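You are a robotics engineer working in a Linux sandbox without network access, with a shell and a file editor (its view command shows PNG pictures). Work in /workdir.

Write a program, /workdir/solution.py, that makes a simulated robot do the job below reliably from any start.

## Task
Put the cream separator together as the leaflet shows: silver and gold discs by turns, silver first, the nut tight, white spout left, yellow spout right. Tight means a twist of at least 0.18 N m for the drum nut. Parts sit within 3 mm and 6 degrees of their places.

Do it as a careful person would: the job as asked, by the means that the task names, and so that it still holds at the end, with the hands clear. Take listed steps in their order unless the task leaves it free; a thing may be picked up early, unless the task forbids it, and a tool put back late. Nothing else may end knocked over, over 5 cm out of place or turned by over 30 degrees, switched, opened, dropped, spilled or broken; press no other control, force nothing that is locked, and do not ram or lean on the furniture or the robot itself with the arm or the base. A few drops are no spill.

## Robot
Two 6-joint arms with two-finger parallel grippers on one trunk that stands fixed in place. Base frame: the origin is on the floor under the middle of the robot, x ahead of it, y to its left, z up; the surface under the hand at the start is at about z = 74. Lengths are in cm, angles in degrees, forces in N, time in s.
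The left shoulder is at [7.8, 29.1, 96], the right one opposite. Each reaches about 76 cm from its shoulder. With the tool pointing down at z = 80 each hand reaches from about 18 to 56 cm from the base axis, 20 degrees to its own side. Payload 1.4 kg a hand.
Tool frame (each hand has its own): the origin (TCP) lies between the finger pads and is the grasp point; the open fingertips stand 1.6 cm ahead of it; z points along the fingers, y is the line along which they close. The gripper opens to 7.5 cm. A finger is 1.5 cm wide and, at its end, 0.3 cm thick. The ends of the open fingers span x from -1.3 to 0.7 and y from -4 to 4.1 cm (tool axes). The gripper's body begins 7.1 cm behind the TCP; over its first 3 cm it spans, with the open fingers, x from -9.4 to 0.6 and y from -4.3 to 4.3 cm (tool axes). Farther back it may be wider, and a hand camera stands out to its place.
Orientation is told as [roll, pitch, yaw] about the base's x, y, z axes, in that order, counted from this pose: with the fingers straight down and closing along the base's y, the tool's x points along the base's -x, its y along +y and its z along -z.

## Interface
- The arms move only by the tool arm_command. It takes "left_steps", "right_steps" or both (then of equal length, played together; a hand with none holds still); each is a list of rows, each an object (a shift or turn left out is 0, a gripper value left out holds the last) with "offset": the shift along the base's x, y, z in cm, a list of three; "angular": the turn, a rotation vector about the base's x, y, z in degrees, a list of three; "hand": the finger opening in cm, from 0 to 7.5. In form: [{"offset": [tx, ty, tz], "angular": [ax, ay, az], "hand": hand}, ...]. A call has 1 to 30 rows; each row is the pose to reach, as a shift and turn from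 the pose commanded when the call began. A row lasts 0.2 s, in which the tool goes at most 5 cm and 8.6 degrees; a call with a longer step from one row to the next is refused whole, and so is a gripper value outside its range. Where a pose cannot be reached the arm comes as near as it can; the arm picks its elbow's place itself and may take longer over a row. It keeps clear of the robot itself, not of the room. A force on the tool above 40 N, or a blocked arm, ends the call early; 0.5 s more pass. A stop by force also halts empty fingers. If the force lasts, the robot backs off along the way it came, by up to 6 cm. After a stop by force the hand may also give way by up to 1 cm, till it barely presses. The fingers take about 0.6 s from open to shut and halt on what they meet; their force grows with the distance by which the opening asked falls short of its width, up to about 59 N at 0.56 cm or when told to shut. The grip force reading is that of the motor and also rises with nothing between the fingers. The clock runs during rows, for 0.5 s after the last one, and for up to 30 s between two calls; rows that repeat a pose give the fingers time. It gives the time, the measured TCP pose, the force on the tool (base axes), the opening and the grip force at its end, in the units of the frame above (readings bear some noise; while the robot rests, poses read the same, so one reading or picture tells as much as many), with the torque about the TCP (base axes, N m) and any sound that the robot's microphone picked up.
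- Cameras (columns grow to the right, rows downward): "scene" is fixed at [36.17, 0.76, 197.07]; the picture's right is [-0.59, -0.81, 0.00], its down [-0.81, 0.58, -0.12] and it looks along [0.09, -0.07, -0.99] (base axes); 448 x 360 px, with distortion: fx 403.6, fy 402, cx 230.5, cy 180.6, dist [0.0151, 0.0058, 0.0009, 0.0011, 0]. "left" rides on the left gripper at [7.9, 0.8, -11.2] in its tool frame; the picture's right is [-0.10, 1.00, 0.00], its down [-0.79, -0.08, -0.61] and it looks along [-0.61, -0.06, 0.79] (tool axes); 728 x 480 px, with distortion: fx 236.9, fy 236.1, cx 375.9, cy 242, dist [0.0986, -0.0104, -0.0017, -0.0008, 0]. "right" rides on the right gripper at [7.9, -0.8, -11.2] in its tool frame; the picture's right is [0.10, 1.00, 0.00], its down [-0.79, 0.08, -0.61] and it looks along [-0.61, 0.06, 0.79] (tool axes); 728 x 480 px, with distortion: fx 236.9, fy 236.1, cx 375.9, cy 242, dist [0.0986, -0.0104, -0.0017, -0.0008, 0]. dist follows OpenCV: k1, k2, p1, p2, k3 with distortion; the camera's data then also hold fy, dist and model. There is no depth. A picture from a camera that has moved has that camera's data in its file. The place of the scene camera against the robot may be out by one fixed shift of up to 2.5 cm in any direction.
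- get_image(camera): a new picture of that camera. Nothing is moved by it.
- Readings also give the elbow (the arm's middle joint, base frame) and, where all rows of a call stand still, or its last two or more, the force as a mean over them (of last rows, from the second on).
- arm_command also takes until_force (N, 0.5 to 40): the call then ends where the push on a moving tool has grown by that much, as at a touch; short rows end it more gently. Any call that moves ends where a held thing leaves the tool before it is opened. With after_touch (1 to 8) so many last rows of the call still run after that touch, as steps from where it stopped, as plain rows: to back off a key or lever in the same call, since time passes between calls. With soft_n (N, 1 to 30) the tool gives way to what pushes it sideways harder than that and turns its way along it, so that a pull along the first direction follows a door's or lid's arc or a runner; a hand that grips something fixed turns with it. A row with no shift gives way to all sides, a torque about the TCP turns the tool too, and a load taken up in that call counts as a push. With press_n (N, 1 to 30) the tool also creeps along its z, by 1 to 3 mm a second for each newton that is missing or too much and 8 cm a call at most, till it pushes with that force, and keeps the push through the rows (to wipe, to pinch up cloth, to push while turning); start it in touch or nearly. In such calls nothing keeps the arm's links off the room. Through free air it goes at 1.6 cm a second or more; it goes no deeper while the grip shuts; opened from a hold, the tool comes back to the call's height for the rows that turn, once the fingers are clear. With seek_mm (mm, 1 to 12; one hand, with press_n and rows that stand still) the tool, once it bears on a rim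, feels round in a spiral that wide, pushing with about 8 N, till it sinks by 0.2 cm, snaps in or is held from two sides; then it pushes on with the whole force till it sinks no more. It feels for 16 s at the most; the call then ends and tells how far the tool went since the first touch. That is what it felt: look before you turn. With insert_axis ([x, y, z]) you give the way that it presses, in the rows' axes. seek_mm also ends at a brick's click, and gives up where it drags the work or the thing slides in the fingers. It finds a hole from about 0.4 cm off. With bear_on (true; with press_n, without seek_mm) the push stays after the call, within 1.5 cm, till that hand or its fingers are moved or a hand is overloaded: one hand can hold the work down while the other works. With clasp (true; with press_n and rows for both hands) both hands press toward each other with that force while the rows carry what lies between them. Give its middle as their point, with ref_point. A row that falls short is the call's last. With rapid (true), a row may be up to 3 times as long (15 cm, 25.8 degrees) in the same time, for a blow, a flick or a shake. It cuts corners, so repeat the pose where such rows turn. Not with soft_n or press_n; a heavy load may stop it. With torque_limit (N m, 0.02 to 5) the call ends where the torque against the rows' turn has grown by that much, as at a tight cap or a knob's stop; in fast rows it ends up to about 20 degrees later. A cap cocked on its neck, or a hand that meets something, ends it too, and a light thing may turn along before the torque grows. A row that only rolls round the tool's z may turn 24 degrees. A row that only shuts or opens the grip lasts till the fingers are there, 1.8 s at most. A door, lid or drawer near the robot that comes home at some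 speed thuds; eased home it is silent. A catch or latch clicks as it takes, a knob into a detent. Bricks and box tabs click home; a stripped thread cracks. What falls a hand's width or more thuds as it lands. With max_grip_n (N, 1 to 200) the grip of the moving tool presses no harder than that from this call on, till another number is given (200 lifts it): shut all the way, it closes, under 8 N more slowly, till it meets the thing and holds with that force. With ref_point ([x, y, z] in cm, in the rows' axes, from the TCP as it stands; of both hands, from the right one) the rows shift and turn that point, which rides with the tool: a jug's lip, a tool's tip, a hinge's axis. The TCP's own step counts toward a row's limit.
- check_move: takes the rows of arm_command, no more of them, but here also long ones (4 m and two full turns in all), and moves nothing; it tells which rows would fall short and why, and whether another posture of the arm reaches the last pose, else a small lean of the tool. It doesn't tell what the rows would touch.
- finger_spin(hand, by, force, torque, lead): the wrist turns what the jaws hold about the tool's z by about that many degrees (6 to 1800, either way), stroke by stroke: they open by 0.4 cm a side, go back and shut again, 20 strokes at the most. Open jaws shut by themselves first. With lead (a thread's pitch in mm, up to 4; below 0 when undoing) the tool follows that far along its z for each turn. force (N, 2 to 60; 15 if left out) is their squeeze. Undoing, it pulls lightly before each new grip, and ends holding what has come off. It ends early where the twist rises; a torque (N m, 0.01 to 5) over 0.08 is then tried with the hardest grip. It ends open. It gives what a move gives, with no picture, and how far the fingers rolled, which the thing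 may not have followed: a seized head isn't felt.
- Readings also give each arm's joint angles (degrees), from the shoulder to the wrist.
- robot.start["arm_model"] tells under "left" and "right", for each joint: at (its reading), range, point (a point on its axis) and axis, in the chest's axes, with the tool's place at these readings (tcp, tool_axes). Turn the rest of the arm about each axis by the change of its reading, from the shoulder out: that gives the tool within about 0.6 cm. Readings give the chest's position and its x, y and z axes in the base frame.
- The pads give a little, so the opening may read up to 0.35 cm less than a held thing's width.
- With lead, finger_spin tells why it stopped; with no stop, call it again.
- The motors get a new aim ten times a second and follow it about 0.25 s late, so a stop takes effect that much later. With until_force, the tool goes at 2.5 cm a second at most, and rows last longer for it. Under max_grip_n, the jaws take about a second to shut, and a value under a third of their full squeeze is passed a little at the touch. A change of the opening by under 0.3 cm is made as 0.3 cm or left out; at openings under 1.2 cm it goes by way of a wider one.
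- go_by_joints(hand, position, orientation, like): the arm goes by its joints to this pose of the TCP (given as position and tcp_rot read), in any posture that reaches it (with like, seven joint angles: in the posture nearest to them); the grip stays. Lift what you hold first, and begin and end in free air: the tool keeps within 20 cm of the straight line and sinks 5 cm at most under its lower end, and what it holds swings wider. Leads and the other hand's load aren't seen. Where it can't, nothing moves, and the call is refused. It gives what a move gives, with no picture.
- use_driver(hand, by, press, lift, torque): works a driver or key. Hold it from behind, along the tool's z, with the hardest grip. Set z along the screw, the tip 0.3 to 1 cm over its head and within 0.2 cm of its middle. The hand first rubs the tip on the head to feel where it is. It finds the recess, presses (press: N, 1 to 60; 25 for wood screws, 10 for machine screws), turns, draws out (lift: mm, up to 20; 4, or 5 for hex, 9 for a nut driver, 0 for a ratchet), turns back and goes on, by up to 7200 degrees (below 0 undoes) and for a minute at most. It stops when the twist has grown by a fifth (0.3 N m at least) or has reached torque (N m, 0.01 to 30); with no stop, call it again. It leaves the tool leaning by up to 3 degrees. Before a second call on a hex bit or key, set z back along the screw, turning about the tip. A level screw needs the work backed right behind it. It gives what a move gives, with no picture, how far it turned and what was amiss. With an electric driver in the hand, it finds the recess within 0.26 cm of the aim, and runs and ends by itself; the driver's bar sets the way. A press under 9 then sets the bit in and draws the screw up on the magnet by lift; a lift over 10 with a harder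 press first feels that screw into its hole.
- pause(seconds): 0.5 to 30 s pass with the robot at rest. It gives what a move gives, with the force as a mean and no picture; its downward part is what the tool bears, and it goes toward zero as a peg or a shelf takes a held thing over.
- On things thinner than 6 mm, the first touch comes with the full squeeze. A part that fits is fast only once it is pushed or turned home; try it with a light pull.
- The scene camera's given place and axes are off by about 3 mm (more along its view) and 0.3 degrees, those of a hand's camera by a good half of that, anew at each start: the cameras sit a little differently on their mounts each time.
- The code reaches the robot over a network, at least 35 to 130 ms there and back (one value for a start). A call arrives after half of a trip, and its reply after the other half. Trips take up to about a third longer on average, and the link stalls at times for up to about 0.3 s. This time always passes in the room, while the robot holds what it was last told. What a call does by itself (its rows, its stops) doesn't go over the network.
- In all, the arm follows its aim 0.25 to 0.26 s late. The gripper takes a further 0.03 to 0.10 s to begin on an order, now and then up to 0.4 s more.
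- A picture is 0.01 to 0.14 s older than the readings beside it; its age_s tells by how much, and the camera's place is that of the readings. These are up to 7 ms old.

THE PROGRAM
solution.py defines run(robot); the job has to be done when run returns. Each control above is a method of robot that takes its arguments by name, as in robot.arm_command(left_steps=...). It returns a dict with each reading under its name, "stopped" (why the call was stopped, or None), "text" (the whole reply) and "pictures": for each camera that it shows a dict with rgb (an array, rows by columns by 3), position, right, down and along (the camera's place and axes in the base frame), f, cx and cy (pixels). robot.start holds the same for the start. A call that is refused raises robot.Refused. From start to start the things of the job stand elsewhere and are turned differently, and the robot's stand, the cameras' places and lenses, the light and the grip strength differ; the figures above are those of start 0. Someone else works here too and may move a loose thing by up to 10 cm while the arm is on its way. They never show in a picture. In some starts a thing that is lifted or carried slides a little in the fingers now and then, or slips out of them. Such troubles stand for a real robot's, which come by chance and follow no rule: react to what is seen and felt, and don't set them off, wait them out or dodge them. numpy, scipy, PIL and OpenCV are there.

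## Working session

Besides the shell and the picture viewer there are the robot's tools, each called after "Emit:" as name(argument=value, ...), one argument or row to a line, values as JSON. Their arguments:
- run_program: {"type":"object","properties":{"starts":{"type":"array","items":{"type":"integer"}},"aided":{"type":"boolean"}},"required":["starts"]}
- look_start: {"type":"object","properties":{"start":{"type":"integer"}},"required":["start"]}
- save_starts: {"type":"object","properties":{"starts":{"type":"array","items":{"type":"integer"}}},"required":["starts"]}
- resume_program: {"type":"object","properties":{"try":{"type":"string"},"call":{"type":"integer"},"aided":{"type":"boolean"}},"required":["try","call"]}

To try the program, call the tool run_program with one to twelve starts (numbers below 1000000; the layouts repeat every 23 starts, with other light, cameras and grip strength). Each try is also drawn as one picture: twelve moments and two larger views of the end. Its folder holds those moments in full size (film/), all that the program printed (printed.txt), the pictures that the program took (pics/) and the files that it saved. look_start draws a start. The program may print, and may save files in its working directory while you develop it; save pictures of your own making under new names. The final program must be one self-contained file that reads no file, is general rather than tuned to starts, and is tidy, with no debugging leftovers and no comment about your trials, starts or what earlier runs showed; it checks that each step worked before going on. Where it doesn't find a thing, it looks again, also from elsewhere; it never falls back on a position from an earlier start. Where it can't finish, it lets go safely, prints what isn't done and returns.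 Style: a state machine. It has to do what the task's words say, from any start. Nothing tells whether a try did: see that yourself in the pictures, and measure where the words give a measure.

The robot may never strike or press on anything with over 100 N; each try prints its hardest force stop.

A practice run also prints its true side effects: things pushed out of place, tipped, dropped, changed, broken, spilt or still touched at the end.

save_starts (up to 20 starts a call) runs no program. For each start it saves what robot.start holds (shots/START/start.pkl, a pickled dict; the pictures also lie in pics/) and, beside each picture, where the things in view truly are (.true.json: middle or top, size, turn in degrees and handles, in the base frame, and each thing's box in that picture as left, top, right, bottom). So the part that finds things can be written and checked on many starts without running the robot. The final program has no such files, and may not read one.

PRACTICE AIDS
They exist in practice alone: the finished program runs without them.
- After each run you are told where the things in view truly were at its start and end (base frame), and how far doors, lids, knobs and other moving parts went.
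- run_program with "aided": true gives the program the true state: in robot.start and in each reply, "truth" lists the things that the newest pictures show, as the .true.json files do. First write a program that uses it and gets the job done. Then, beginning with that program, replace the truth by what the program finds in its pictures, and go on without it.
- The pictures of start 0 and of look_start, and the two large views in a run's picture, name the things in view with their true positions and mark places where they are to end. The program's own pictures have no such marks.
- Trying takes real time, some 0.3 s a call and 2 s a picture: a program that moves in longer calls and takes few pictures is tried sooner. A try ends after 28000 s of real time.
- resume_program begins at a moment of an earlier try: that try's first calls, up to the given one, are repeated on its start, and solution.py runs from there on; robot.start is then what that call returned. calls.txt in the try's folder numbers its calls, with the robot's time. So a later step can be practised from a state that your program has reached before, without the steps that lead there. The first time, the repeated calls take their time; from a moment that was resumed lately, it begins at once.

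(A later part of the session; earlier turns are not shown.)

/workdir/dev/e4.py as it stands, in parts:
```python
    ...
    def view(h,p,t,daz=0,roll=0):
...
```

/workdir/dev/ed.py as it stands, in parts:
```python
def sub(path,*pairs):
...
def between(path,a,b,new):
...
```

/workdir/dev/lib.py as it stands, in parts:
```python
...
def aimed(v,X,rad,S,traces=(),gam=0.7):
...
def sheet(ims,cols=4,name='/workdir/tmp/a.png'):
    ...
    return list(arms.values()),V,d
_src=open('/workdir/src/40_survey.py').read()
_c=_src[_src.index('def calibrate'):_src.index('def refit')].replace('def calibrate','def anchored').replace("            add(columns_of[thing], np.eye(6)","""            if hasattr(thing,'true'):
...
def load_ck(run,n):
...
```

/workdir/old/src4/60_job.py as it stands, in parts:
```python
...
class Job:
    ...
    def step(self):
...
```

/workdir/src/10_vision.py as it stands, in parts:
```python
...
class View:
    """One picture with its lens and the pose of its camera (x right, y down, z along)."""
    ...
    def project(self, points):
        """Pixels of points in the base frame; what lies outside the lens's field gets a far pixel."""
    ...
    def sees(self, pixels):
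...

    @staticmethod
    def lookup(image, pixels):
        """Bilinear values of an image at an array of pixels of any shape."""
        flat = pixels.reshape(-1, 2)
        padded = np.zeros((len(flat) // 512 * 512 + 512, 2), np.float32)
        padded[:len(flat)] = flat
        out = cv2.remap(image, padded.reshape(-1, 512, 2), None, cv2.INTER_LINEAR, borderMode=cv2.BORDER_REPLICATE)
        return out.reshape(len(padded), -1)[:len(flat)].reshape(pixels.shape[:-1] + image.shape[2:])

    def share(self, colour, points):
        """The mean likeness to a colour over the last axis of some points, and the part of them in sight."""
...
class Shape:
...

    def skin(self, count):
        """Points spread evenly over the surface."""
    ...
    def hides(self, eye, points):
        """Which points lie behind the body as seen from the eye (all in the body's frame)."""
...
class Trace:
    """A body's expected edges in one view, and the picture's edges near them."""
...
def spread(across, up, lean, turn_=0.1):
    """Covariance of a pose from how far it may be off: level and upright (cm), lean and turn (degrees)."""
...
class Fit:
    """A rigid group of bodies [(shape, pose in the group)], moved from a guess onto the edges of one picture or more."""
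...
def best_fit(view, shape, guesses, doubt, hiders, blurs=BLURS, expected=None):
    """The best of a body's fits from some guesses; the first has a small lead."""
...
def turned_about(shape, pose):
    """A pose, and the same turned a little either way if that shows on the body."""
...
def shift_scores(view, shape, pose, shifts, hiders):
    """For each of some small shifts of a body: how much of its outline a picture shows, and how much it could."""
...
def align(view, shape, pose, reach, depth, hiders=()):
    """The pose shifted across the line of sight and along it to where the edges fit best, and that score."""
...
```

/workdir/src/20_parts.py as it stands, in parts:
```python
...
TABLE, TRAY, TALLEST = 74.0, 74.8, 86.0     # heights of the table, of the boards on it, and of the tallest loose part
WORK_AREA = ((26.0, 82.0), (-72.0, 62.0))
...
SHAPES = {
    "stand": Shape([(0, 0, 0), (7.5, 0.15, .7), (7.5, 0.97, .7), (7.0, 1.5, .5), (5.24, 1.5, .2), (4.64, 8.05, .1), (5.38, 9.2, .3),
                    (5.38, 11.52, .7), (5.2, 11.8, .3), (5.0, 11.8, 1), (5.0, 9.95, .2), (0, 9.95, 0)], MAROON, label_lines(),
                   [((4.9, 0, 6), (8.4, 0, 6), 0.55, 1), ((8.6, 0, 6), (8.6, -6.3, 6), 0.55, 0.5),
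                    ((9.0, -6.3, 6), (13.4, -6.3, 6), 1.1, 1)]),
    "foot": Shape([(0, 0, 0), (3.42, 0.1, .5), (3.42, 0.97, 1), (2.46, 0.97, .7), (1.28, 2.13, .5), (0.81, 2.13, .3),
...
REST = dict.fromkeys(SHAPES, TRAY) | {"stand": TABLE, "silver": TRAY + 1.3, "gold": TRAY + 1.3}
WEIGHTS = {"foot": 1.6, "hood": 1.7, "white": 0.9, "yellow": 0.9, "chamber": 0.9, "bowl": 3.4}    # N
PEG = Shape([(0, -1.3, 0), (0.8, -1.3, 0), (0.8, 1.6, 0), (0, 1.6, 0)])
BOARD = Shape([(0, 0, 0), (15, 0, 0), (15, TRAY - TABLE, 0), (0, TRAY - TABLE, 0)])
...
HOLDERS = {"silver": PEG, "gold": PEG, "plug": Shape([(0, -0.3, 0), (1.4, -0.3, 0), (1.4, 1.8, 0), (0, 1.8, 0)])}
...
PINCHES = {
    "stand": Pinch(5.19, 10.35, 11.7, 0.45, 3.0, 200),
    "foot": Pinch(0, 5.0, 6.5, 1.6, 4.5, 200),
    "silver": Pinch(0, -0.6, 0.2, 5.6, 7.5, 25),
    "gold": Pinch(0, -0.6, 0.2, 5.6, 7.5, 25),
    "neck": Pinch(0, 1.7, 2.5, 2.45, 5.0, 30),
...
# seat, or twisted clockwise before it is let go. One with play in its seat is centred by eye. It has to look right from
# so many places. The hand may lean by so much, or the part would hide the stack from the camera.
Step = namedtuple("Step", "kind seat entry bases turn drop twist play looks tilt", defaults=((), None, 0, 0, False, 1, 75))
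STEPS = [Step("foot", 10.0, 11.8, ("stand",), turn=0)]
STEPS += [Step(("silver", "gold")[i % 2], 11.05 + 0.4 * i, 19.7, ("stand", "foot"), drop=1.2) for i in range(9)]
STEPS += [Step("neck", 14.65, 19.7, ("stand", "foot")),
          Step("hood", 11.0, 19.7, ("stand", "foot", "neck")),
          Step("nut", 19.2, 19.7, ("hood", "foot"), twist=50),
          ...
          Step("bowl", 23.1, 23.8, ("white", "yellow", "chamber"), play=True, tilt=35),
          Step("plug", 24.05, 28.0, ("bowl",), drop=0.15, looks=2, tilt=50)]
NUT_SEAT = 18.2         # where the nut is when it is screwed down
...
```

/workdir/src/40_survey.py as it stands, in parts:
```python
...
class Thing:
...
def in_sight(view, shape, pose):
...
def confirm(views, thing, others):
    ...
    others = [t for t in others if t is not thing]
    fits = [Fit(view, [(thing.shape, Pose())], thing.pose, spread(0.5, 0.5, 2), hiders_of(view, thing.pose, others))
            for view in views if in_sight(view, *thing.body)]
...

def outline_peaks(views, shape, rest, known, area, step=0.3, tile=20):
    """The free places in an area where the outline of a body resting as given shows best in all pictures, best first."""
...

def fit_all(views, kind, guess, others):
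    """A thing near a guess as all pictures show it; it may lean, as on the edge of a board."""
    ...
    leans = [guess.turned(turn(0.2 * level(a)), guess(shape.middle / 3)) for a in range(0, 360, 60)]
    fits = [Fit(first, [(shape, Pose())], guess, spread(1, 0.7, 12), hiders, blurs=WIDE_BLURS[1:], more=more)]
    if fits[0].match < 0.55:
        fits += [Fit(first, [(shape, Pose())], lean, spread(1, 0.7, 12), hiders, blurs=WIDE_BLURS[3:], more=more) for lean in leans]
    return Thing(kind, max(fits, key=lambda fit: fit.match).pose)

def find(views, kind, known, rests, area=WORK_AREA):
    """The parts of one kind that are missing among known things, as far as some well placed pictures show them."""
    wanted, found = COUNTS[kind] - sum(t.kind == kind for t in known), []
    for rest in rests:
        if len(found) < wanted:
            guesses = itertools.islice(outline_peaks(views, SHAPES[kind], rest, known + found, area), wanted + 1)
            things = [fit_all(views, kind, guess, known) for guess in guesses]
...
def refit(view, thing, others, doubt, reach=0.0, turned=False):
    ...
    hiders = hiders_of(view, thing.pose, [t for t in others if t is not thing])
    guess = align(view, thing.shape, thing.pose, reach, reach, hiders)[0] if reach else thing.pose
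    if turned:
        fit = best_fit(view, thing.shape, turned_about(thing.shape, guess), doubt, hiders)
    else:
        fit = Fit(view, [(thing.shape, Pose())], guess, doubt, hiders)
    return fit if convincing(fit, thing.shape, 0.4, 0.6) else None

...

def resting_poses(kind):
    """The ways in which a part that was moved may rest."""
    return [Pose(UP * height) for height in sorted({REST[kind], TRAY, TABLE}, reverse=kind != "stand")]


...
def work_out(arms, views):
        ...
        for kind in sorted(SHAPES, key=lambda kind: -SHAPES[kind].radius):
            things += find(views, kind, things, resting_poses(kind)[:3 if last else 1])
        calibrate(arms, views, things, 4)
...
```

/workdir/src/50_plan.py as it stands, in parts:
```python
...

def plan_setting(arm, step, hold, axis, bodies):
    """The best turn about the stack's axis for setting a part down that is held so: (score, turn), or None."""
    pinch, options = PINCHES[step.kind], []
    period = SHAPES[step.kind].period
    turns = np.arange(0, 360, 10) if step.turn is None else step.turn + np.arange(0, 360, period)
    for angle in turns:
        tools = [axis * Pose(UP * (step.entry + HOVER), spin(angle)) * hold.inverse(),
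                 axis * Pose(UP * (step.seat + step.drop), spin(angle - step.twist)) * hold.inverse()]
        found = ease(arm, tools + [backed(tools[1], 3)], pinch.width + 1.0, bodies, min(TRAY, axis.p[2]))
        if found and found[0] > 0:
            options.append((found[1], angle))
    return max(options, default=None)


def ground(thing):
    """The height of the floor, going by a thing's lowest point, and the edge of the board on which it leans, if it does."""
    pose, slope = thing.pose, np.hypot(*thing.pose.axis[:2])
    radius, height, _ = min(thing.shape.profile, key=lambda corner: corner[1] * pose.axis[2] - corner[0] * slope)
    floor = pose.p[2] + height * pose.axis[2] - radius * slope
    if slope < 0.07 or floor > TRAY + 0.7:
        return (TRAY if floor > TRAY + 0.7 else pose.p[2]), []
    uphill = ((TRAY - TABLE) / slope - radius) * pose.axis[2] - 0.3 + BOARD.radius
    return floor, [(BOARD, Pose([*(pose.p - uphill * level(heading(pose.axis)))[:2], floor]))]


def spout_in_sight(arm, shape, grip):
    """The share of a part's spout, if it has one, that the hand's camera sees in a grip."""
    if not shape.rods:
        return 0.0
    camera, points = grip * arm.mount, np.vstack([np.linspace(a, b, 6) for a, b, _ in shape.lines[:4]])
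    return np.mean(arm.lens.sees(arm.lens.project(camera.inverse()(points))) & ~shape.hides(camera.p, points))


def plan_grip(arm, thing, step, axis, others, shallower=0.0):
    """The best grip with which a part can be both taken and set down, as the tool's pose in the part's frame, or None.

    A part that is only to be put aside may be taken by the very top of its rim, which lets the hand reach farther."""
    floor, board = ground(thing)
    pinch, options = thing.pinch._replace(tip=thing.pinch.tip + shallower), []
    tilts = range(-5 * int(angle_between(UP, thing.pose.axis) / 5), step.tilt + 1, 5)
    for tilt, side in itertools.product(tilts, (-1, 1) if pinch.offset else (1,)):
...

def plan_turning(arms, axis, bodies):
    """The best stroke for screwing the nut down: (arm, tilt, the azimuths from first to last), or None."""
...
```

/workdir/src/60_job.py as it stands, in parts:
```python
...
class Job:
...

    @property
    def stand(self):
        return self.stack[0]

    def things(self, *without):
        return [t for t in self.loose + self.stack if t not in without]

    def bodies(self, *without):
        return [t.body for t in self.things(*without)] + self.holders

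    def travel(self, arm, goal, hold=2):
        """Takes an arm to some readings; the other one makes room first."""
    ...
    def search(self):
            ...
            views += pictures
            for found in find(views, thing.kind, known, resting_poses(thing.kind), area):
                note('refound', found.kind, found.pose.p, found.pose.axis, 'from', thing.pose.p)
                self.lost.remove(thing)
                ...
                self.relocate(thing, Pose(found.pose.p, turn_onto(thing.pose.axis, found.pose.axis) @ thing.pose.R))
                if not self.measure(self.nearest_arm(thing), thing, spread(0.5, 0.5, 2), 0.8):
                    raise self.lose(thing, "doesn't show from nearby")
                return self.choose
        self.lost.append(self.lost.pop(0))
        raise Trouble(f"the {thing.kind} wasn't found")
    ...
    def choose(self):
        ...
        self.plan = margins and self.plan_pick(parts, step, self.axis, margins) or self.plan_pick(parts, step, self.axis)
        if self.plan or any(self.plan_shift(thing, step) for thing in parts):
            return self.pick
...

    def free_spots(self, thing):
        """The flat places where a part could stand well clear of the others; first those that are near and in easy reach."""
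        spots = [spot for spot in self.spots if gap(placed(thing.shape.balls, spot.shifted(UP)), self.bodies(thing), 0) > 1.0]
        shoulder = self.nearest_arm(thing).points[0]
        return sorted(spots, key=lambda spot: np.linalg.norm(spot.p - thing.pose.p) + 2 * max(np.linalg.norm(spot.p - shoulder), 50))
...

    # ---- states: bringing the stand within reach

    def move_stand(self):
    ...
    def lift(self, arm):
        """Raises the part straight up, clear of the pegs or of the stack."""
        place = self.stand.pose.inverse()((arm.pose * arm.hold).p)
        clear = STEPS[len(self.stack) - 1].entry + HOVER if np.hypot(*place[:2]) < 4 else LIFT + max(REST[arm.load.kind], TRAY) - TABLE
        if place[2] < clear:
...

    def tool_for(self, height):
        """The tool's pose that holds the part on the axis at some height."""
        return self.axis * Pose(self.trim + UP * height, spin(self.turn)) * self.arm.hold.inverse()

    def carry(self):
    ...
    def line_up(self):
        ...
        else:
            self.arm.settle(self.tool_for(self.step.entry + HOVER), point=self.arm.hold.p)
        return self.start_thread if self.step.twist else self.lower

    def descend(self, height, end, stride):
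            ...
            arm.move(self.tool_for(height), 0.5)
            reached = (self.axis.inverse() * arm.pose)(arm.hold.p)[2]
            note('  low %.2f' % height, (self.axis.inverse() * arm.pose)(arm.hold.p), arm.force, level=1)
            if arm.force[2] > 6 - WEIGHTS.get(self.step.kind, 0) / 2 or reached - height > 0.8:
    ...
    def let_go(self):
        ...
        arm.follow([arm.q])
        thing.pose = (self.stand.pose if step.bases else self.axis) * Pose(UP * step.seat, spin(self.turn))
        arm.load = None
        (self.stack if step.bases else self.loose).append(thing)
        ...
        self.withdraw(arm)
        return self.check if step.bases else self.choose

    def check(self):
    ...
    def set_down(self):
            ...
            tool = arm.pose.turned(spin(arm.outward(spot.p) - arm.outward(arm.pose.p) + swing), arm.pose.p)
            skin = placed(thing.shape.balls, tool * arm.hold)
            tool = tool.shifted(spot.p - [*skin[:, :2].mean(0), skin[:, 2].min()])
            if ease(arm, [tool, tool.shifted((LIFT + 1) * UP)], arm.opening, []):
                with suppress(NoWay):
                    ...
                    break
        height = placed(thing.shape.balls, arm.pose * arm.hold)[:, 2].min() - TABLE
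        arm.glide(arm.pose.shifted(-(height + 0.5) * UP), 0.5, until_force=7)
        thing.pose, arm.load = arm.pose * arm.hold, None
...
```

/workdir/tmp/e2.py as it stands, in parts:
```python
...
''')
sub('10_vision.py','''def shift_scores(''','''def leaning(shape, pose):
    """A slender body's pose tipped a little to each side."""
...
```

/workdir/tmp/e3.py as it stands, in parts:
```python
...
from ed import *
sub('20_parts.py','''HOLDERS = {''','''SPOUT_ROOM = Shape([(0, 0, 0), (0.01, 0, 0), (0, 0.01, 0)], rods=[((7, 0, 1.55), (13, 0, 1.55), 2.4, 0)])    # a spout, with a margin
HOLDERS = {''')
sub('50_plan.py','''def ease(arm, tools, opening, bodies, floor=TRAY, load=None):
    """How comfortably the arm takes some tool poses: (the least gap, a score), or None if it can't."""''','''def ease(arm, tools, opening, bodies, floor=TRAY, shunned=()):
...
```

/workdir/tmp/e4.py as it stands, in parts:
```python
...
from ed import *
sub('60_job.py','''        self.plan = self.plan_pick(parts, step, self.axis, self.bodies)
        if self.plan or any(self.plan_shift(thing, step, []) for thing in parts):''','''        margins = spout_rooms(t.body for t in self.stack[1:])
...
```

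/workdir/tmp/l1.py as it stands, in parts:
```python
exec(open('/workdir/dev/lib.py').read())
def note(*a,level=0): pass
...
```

```bash
cd /workdir; export OMP_NUM_THREADS=1; cat > tmp/e5.py <<'EOF'
import sys; sys.path.insert(0,'/workdir/dev')
from ed import *
sub('20_parts.py','''WEIGHTS = {''','''SIDES = {"foot": 107.0, "hood": 90.0, "plug": 86.0}     # the lean of the parts that can come to lie on their side
WEIGHTS = {''',
'''# so many places. The hand may lean by so much, or the part would hide the stack from the camera.
Step = namedtuple("Step", "kind seat entry bases turn drop twist play looks tilt", defaults=((), None, 0, 0, False, 1, 75))''',
'''# so many places. The hand may lean by so much, or the camera would see too little. The posture is upright unless given.
Step = namedtuple("Step", "kind seat entry bases turn drop twist play looks tilt posture",
                  defaults=((), None, 0, 0, False, 1, 75, Pose()))''',
'("stand",), turn=0)]','("stand",), turn=0, tilt=45)]',
'("stand", "foot", "neck")),','("stand", "foot", "neck"), tilt=45),',
'drop=0.15, looks=2, tilt=50)','drop=0.15, looks=2, tilt=65)')
sub('10_vision.py','''    def skin(self, count):''','''    def laid(self, R):
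        """The pose in which the body has some orientation, its middle over the origin and its lowest point level with it."""
        lowest = (self.profile[:, 1] * R[2, 2] - self.profile[:, 0] * np.hypot(*R[:2, 2])).min()
        return Pose([*-(R @ self.middle)[:2], -lowest], R)

    def skin(self, count):''')
sub('40_survey.py','''    @property
    def lies_flat(self):''','''    @property
    def toppled(self):
        return self.pose.axis[2] < 0.6

    @property
    def lowest(self):
        """The height of its lowest point."""
        return self.pose.p[2] - self.shape.laid(self.pose.R).p[2]

    @property
    def lies_flat(self):''',
'spread(0.5, 0.5, 2), hiders_of(view, thing.pose, others))','spread(0.5, 0.5, 2, 2), hiders_of(view, thing.pose, others))')
between('40_survey.py','def outline_peaks','def fit_all','''def outline_peaks(views, shape, rests, known, area, step=0.3, tile=20):
    """The free places in an area where the outline of a body resting in one of some ways shows best in all pictures, best first."""
    xs, ys = (np.arange(low + step * tile / 2, high + step * tile / 2, step * tile) for low, high in area)
    shifts = np.c_[(np.indices((tile, tile)).reshape(2, -1).T - (tile - 1) / 2) * step, np.zeros(tile * tile)]
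    score = np.zeros((len(rests), len(xs), tile, len(ys), tile), np.float32)
    for (i, x), (j, y) in itertools.product(enumerate(xs), enumerate(ys)):
        middle = Pose((x, y, rests[0].p[2]))
        near = [(view, hiders_of(view, middle, known)) for view in views if in_sight(view, shape, rests[0].shifted((x, y, 0)))]
        for k, rest in enumerate(rests if len(near) > 1 else ()):
            scores = [shift_scores(view, shape, rest.shifted((x, y, 0)), shifts, hiders) for view, hiders in near]
            score[k, i, :, j] = np.divide(*sum(scores)).reshape(tile, tile) * len(scores) / (len(scores) + 1)
    score = score.reshape(len(rests), len(xs) * tile, -1)
    best = score.max(0)
    peaks = np.argwhere((best == cv2.dilate(best, np.ones((11, 11), np.uint8))) & (best > 0.07))
    for i, j in sorted(peaks, key=lambda peak: -best[tuple(peak)]):
        pose = rests[score[:, i, j].argmax()].shifted(shifts[0] + (xs[0] + step * i, ys[0] + step * j, 0))
        shares = [view.share(shape.colour, pose(shape.skin(60)))[0] for view in views if in_sight(view, shape, pose)]
        if len(shares) > 1 and np.mean(shares) > 0.25 and not any(t.overlaps(shape, pose) for t in known):
            yield pose


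''')
sub('40_survey.py','''    fits = [Fit(first, [(shape, Pose())], guess, spread(1, 0.7, 12), hiders''','''    fits = [Fit(first, [(shape, Pose())], guess, spread(1, 0.7, 12, 12), hiders''',
'lean, spread(1, 0.7, 12), hiders','lean, spread(1, 0.7, 12, 12), hiders',
'''def find(views, kind, known, rests, area=WORK_AREA):
    """The parts of one kind that are missing among known things, as far as some well placed pictures show them."""''',
'''def find(views, kind, known, ways, area=WORK_AREA):
    """The parts of one kind that are missing among known things, as far as some well placed pictures show them.

    The ways in which they may rest are groups of poses, which are tried one after the other."""''',
'''    for rest in rests:
        if len(found) < wanted:
            guesses = itertools.islice(outline_peaks(views, SHAPES[kind], rest, known + found, area), wanted + 1)''',
'''    for rests in ways:
        if len(found) < wanted:
            guesses = itertools.islice(outline_peaks(views, SHAPES[kind], rests, known + found, area), wanted + min(len(rests), 4))''',
'''def resting_poses(kind):
    """The ways in which a part that was moved may rest."""
    return [Pose(UP * height) for height in sorted({REST[kind], TRAY, TABLE}, reverse=kind != "stand")]
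''','''def standing(kind):
    """The ways in which a part may stand, the likeliest first."""
    return [[Pose(UP * height)] for height in sorted({REST[kind], TRAY, TABLE}, reverse=kind != "stand")]


def lying(kind):
    """The ways in which a part may lie on its side."""
    rests = [SHAPES[kind].laid(turn(np.radians(SIDES[kind]) * level(angle))) for angle in range(0, 360, 10) if kind in SIDES]
    return [[rest.shifted(UP * height) for height in (TRAY, TABLE) for rest in rests]] * bool(rests)
''','resting_poses(kind)[:3 if last else 1]','standing(kind)[:3 if last else 1]',
'''    guess = align(view, thing.shape, thing.pose, reach, reach, hiders)[0] if reach else thing.pose
    if turned:
        fit = best_fit(view, thing.shape, turned_about(thing.shape, guess), doubt, hiders)
    else:
        fit = Fit(view, [(thing.shape, Pose())], guess, doubt, hiders)
''','''    guesses = [thing.pose] + ([align(view, thing.shape, thing.pose, reach, reach, hiders)[0]] if reach else [])
    if turned:
        fit = best_fit(view, thing.shape, [pose for guess in guesses for pose in turned_about(thing.shape, guess)], doubt, hiders)
    else:
        fit = max((Fit(view, [(thing.shape, Pose())], guess, doubt, hiders) for guess in guesses), key=lambda f: f.match)
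''')
between('50_plan.py','def plan_setting','def plan_turning','''def plan_setting(arm, step, hold, axis, bodies):
    """The best turn about the stack's axis for setting a part down that is held so: (score, turn), or None."""
    pinch, options = PINCHES[step.kind], []
    period = SHAPES[step.kind].period if step.bases else 360
    turns = np.arange(0, 360, 10) if step.turn is None else step.turn + np.arange(0, 360, period)
    for angle in turns:
        tools = [axis * Pose(UP * height, spin(angle - twist)) * step.posture * hold.inverse()
                 for height, twist in ((step.entry + HOVER, 0), (step.seat + step.drop, step.twist))]
        found = ease(arm, tools + [backed(tools[1], 3)], pinch.width + 1.0, bodies, min(TRAY, axis.p[2]))
        if found and found[0] > 0:
            options.append((found[1], angle))
    return max(options, default=None)


def ground(thing):
    """The height of the floor, going by a thing's lowest point, and the edge of the board on which it leans, if it does."""
    pose, slope, floor = thing.pose, np.hypot(*thing.pose.axis[:2]), thing.lowest
    if floor > TRAY + 0.7 or thing.toppled:
        return min(floor, TRAY), []
    if slope < 0.07:
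        return pose.p[2], []
    radius = min(thing.shape.profile, key=lambda corner: corner[1] * pose.axis[2] - corner[0] * slope)[0]
    uphill = ((TRAY - TABLE) / slope - radius) * pose.axis[2] - 0.3 + BOARD.radius
    return floor, [(BOARD, Pose([*(pose.p - uphill * level(heading(pose.axis)))[:2], floor]))]


def spout_in_sight(arm, shape, grip):
    """The share of a part's spout, if it has one, that the hand's camera sees in a grip."""
    if not shape.rods:
        return 0.0
    camera, points = grip * arm.mount, np.vstack([np.linspace(a, b, 6) for a, b, _ in shape.lines[:4]])
    return np.mean(arm.lens.sees(arm.lens.project(camera.inverse()(points))) & ~shape.hides(camera.p, points))


def standing_grips(arm, thing, pinch, step):
    """Sets of grips on a standing part that differ by a turn about its axis, each set with its demerit."""
    tilts = range(-5 * int(angle_between(UP, thing.pose.axis) / 5), step.tilt + 1, 5)
    outward = arm.outward(thing.pose.p) - thing.pose.yaw
    for tilt, side in itertools.product(tilts, (-1, 1) if pinch.offset else (1,)):
        yield abs(tilt - 15) / 40, [grip_pose(pinch, outward + lean, tilt, side) for lean in range(-80, 81, 10)]


def lying_grips(thing, pinch, step):
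    """The same for a part on its side. For its place in the stack the camera has to be on the side of its base."""
    for way, tilt in itertools.product((0,) if step.bases else (0, 180), range(-50, 61, 5)):
        R = tool_axes(heading(thing.pose.axis) + way, tilt)
        grip = thing.pose.inverse() * Pose(thing.pose(UP * pinch.level) - R @ (-0.1, 0, 1), R)
        if angle_between(-UP, grip.axis) <= step.tilt:
            yield abs(tilt) / 40, [Pose(R=spin(roll)) * grip for roll in range(-30, 31, 15)]


def plan_grip(arm, thing, step, axis, others, shallower=0.0):
    """The best grip with which a part can be both taken and set down, as the tool's pose in the part's frame, or None.

    A part that is only to be put aside may be taken by the very top of its rim, which lets the hand reach farther."""
    floor, board = ground(thing)
    pinch, options = thing.pinch._replace(tip=thing.pinch.tip + shallower), []
    for demerit, grips in lying_grips(thing, pinch, step) if thing.toppled else standing_grips(arm, thing, pinch, step):
        takes = []
        for grip in grips:
            tool = thing.pose * grip
            tools = [tool.shifted((LIFT + 0.8) * UP), tool, backed(tool, BACK_OFF / 2), backed(tool, BACK_OFF)]
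            found = ease(arm, tools, pinch.opening, board + [thing.body], floor, others)
            if found and found[0] > 0.05:
                tried = sum(np.exp(-(np.linalg.norm(turn_vector(tool.R @ R.T)) / 0.4) ** 2) for R in thing.failures)
                takes.append((found[1] - demerit - 3 * tried + 2 * spout_in_sight(arm, thing.shape, grip), grip))
        takes.sort(key=lambda take: -take[0])
        for score, grip in takes[:1 if step.turn is None else None]:
            setting = plan_setting(arm, step, grip.inverse(), axis, others)
            if setting:
                options.append((score + setting[0], grip))
    if not options and not step.bases and pinch.offset and pinch.level - pinch.tip > 1.4:
        return plan_grip(arm, thing, step, axis, others, shallower + 0.5)
    return max(options, key=lambda option: option[0], default=(0, None))[1]


''')
sub('60_job.py','''            for found in find(views, thing.kind, known, resting_poses(thing.kind), area):
''','''            finds = [t for ways in (standing, lying) for t in find(views, thing.kind, known, ways(thing.kind), area)]
            if finds:
                found = max(finds, key=lambda t: confirm(views, t, known))
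''',
'''thing, spread(0.5, 0.5, 2), 0.8):
                    raise self.lose(thing, "doesn't show from nearby")
                return self.choose
''','''thing, spread(0.5, 0.5, 2, 2), 0.8):
                    raise self.lose(thing, "doesn't show from nearby")
                return self.choose
''',
'''        if self.plan or any(self.plan_shift(thing, step) for thing in parts):''','''        if self.plan or any(self.plan_shift(thing, step) or self.plan_swing(thing, step) for thing in parts):''',
'''    def free_spots(self, thing):
        """The flat places where a part could stand well clear of the others; first those that are near and in easy reach."""
        spots = [spot for spot in self.spots if gap(placed(thing.shape.balls, spot.shifted(UP)), self.bodies(thing), 0) > 1.0]
''','''    def fits(self, thing, pose):
        """Whether a part would be well clear of the others in some pose."""
        return gap(placed(thing.shape.balls, pose.shifted(UP)), self.bodies(thing), 0) > 1.0

    def free_spots(self, thing):
        """The flat places where a part could stand; first those that are near and in easy reach."""
        spots = [spot for spot in self.spots if self.fits(thing, spot)]
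''',
'''    # ---- states: bringing the stand within reach
''','''    def plan_swing(self, thing, step):
        """Plans to lay a toppled part down the other way round, so that it can be righted. Returns whether that can be done."""
        posture = thing.shape.laid(thing.pose.R)
        for spot, way in itertools.product(self.free_spots(thing) if thing.toppled else (), (180, 150, -150, 120, -120, 105, -105, 90, -90)):
            angle = self.nearest_arm(Thing(thing.kind, spot)).outward(spot.p) + way - heading(posture.axis)
            laid = Thing(thing.kind, spot * Pose(R=spin(angle)) * posture)
            self.step, self.axis = aside(thing.kind)._replace(turn=angle, tilt=180, posture=posture), spot
            self.plan = self.fits(thing, laid.pose) and self.plan_pick([thing], self.step, spot)
            onward = (step, self.stand.pose) if thing.kind in HOLDERS else (aside(thing.kind), spot)
            if self.plan and self.plan_pick([laid], *onward, gone=[thing]):
                return True
        return False

    # ---- states: bringing the stand within reach
''',
'''        place = self.stand.pose.inverse()((arm.pose * arm.hold).p)
''','''        place = self.stand.pose.inverse()(self.footing(arm))
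''',
'''    def tool_for(self, height):
        """The tool's pose that holds the part on the axis at some height."""
        return self.axis * Pose(self.trim + UP * height, spin(self.turn)) * self.arm.hold.inverse()
''','''    @staticmethod
    def footing(arm):
        """The point under the middle of the part in the hand that is level with its lowest point."""
        pose = arm.pose * arm.hold
        return pose.p - arm.load.shape.laid(pose.R).p

    def tool_for(self, height):
        """The tool's pose that holds the part on the axis at some height."""
        return self.axis * Pose(self.trim + UP * height, spin(self.turn)) * self.step.posture * self.arm.hold.inverse()
''',
'''        else:
            self.arm.settle(self.tool_for(self.step.entry + HOVER), point=self.arm.hold.p)
''','''        else:
            self.sight_load(self.arm.look())
            self.arm.settle(self.tool_for(self.step.entry + HOVER), point=self.arm.hold.p)
''',
'''            reached = (self.axis.inverse() * arm.pose)(arm.hold.p)[2]
''','''            reached = (self.axis.inverse() * arm.pose * arm.hold * self.step.posture.inverse()).p[2]
''',
'''Pose(UP * step.seat, spin(self.turn))
        arm.load = None''','''Pose(UP * step.seat, spin(self.turn)) * step.posture
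        arm.load = None''',
'''        return self.check if step.bases else self.choose
''','''        return self.check if step.bases else self.check_aside

    def check_aside(self):
        """Measures a part that was put aside; it may have rolled or settled."""
        thing = self.loose[-1]
        thing.failures = []
        if not self.measure(self.arm, thing, spread(0.5, 0.3, 3, 3), 1.0):
            raise self.lose(thing, "isn't where it was put")
        return self.choose
''',
'''        height = placed(thing.shape.balls, arm.pose * arm.hold)[:, 2].min() - TABLE
        arm.glide(arm.pose.shifted(-(height + 0.5) * UP), 0.5, until_force=7)''','''        arm.glide(arm.pose.shifted((TABLE - 0.5 - self.footing(arm)[2]) * UP), 0.5, until_force=7)''',
'''            skin = placed(thing.shape.balls, tool * arm.hold)
            tool = tool.shifted(spot.p - [*skin[:, :2].mean(0), skin[:, 2].min()])
''','''            tool = spot * thing.shape.laid(tool.R @ arm.hold.R) * arm.hold.inverse()
''')
EOF
python3 tmp/e5.py; cat > tmp/l2.py <<'EOF'
exec(open('/workdir/dev/lib.py').read())
J=load_ck('048_start18',568);d=pickle.load(open('runs/048_start18/data.pkl','rb'))
def views(a,b):
    V=[]
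    for p in d['pics'][a:b]:
        v=View(p['pic'],p['cam'],p['opening']);v.pose=Pose(*p['pose']);V.append(v)
    return V
th=J.lost[0];print(th.pose.p);known=J.things()
a,b=int(sys.argv[1]),int(sys.argv[2]);V=views(a,b)
area=[(m-16,m+16) for m in th.pose.p[:2]] if b-a<6 else WORK_AREA
for ways in (standing,lying):
    t=time.time();F=find(V,'hood',known,ways('hood'),area);print(ways.__name__,[(f.pose(f.shape.middle),f.pose.axis,confirm(V,f,known)) for f in F],time.time()-t,flush=True)
if F and b-a<6:
    f=F[0];sheet([aimed(v,f.pose(f.shape.middle),8,320,[Trace(v,f.shape,f.pose,2).points]) for v in V],4)
    J.lost=[];J.loose.append(f);t=time.time();print(J.choose(),time.time()-t);arm,_,g=J.plan
    print(arm.hand,J.step,J.axis.p,angle_between(-UP,g.axis),angle_between(-UP,(f.pose*g).axis))
EOF
(timeout 570 python3 tmp/l2.py 126 153 > tmp/l2b.txt 2>&1 &) ; python3 tmp/l2.py 126 130; cat tmp/l2b.txt
```

```text
[49.47  8.58 86.62]
standing [] 2.3427393436431885
lying [(array([57.78,  2.68, 77.16]), array([-0.39, -0.92,  0.02]), np.float64(0.6284021299569525))] 31.99317765235901
<bound method Job.pick of <__main__.Job object at 0x7efd37604c20>> 2.4853813648223877
right Step(kind='hood', seat=0, entry=2.8, bases=(), turn=None, drop=0.0, twist=0, play=False, looks=1, tilt=75, posture=<__main__.Pose object at 0x7efd376042f0>) [31.33 20.16 74.87] 48.96566554941711 40.000000000000014
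[49.47  8.58 86.62]
standing [] 13.653592824935913
```

```bash
cd /workdir; ls; wc -l src/*.py; cat tmp/l2b.txt 2>/dev/null; cat dev/mk.sh; cat dev/rec.py
```

```text
__pycache__
dev
old
pics
runs
shots
solution.py
src
start0
tmp
   114 src/00_head.py
   391 src/10_vision.py
   112 src/20_parts.py
   268 src/30_arm.py
   309 src/40_survey.py
   284 src/50_plan.py
   765 src/60_job.py
  2243 total
[49.47  8.58 86.62]
standing [] 13.653592824935913
#!/bin/bash
# mk.sh 'python lines'
cat /workdir/src/*.py /workdir/dev/rec.py > /workdir/solution.py; echo "$1" >> /workdir/solution.py; python3 -m py_compile /workdir/solution.py


import pickle, time, os, sys, glob, traceback, types
np.set_printoptions(suppress=True, linewidth=200, precision=2)
LOG=open('log.txt','w')
def note(*a,level=0):
    s=' '.join('%.2f'%x if isinstance(x,float) else str(x) for x in a)
    LOG.write('%d %s\n'%(len(REC.log)+REC.base,s));LOG.flush()
    if level==0: print(s)
class Rec:
    """dev only: records calls and pictures"""
    def __init__(s, robot):
        s.r=robot; s.start=robot.start; s.Refused=robot.Refused; s.log=[]; s.pics=[]; s.last=robot.start; s.base=0
    def __getattr__(s, name):
        def f(**k):
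            r=getattr(s.r,name)(**k)
            if 'left_position' in r: s.last=r
            s.log.append((name,k,{a:b for a,b in r.items() if a!='pictures'}))
            if name=='get_image': s.pics.append(dict(cam=k['camera'],pic=r['pictures'][k['camera']],truth=r.get('truth'),call=len(s.log)+s.base,read={a:b for a,b in s.last.items() if a not in('pictures','truth')}))
            return r
        return f
    def save(s, **more):
        pickle.dump(dict(log=s.log,pics=s.pics,start=s.start,**more),open('data.pkl','wb'))
class Pk(pickle.Pickler):
    def persistent_id(s,o):
        if o is REC: return 'robot'
        if isinstance(o,type) and o.__name__ in CLASSES: return 'c:'+o.__name__
        if isinstance(o,Shape):
            for k,v in SHAPES.items():
                if v is o: return 's:'+k
            for k,v in HOLDERS.items():
                if v is o: return 'h:'+k
class Upk(pickle.Unpickler):
    def persistent_load(s,i):
        return REC if i=='robot' else globals()[i[2:]] if i[0]=='c' else (SHAPES if i[0]=='s' else HOLDERS)[i[2:]]
CLASSES=('Job','Arm','Thing','Pose','View','Floor','Fit','Trace','Sighting','Step','Pinch')
_look=Arm.look
def look(self):
    v=_look(self);p=REC.pics[-1];p.update(pose=(v.pose.p,v.pose.R),tool=(self.pose.p,self.pose.R),opening=self.opening,state=JOB.state.__name__,n=len(JOB.stack),
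        things=[(t.kind,t.pose.p,t.pose.R) for t in JOB.things()],held=self.load and (self.load.kind,self.hold.p,self.hold.R));v.index=len(REC.pics)-1
    return v
Arm.look=look
_fit=Fit.__init__
def fitinit(self,view,group,*a,**k):
    _fit(self,view,group,*a,**k)
    if hasattr(view,'index') and JOB.state.__name__!='survey': REC.pics[view.index].setdefault('fits',[]).append((round(self.match,2),np.vstack([t.pixels for t in self.traces]).astype(np.float32)))
Fit.__init__=fitinit
_send=Arm.send
LAG=[]
def send(self,path,*a,**k):
    r=_send(self,path,*a,**k)
    if self.load and not r and JOB.state.__name__ in('carry','line_up'):
        tool,pts,ax=self.chain(self.q);LAG.append((self.load.kind,np.cross(ax,(tool*self.hold)(self.load.shape.middle)-pts)[:,2]/100/STIFFNESS,self.sent-self.q))
    return r
Arm.send=send
RESUME=None;STOP=None;HOOK=None
def run(robot):
    global REC,JOB
    REC=Rec(robot)
    if RESUME:
        f=glob.glob('/workdir/runs/%s*/ck_%d.pkl'%RESUME)[0];JOB=Upk(open(f,'rb')).load();REC.base=RESUME[1]
    else: JOB=Job(REC)
    job=JOB
    if HOOK: HOOK(job)
    _set=Job.__setattr__
    def setter(self,k,v):
        _set(self,k,v)
        if k=='state' and v:
            n=len(REC.log)+REC.base;Pk(open('ck_%d.pkl'%n,'wb')).dump(self);note('STATE',v.__name__,len(self.stack),'pic',len(REC.pics),level=1)
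            if STOP and STOP(self): _set(self,k,None)
    Job.__setattr__=setter
    try: job.run()
    except Exception: print(traceback.format_exc()[-900:])
    REC.save(lag=LAG);print('calls',len(REC.log),'pics',len(REC.pics),'cpu %.0f'%time.process_time())
```

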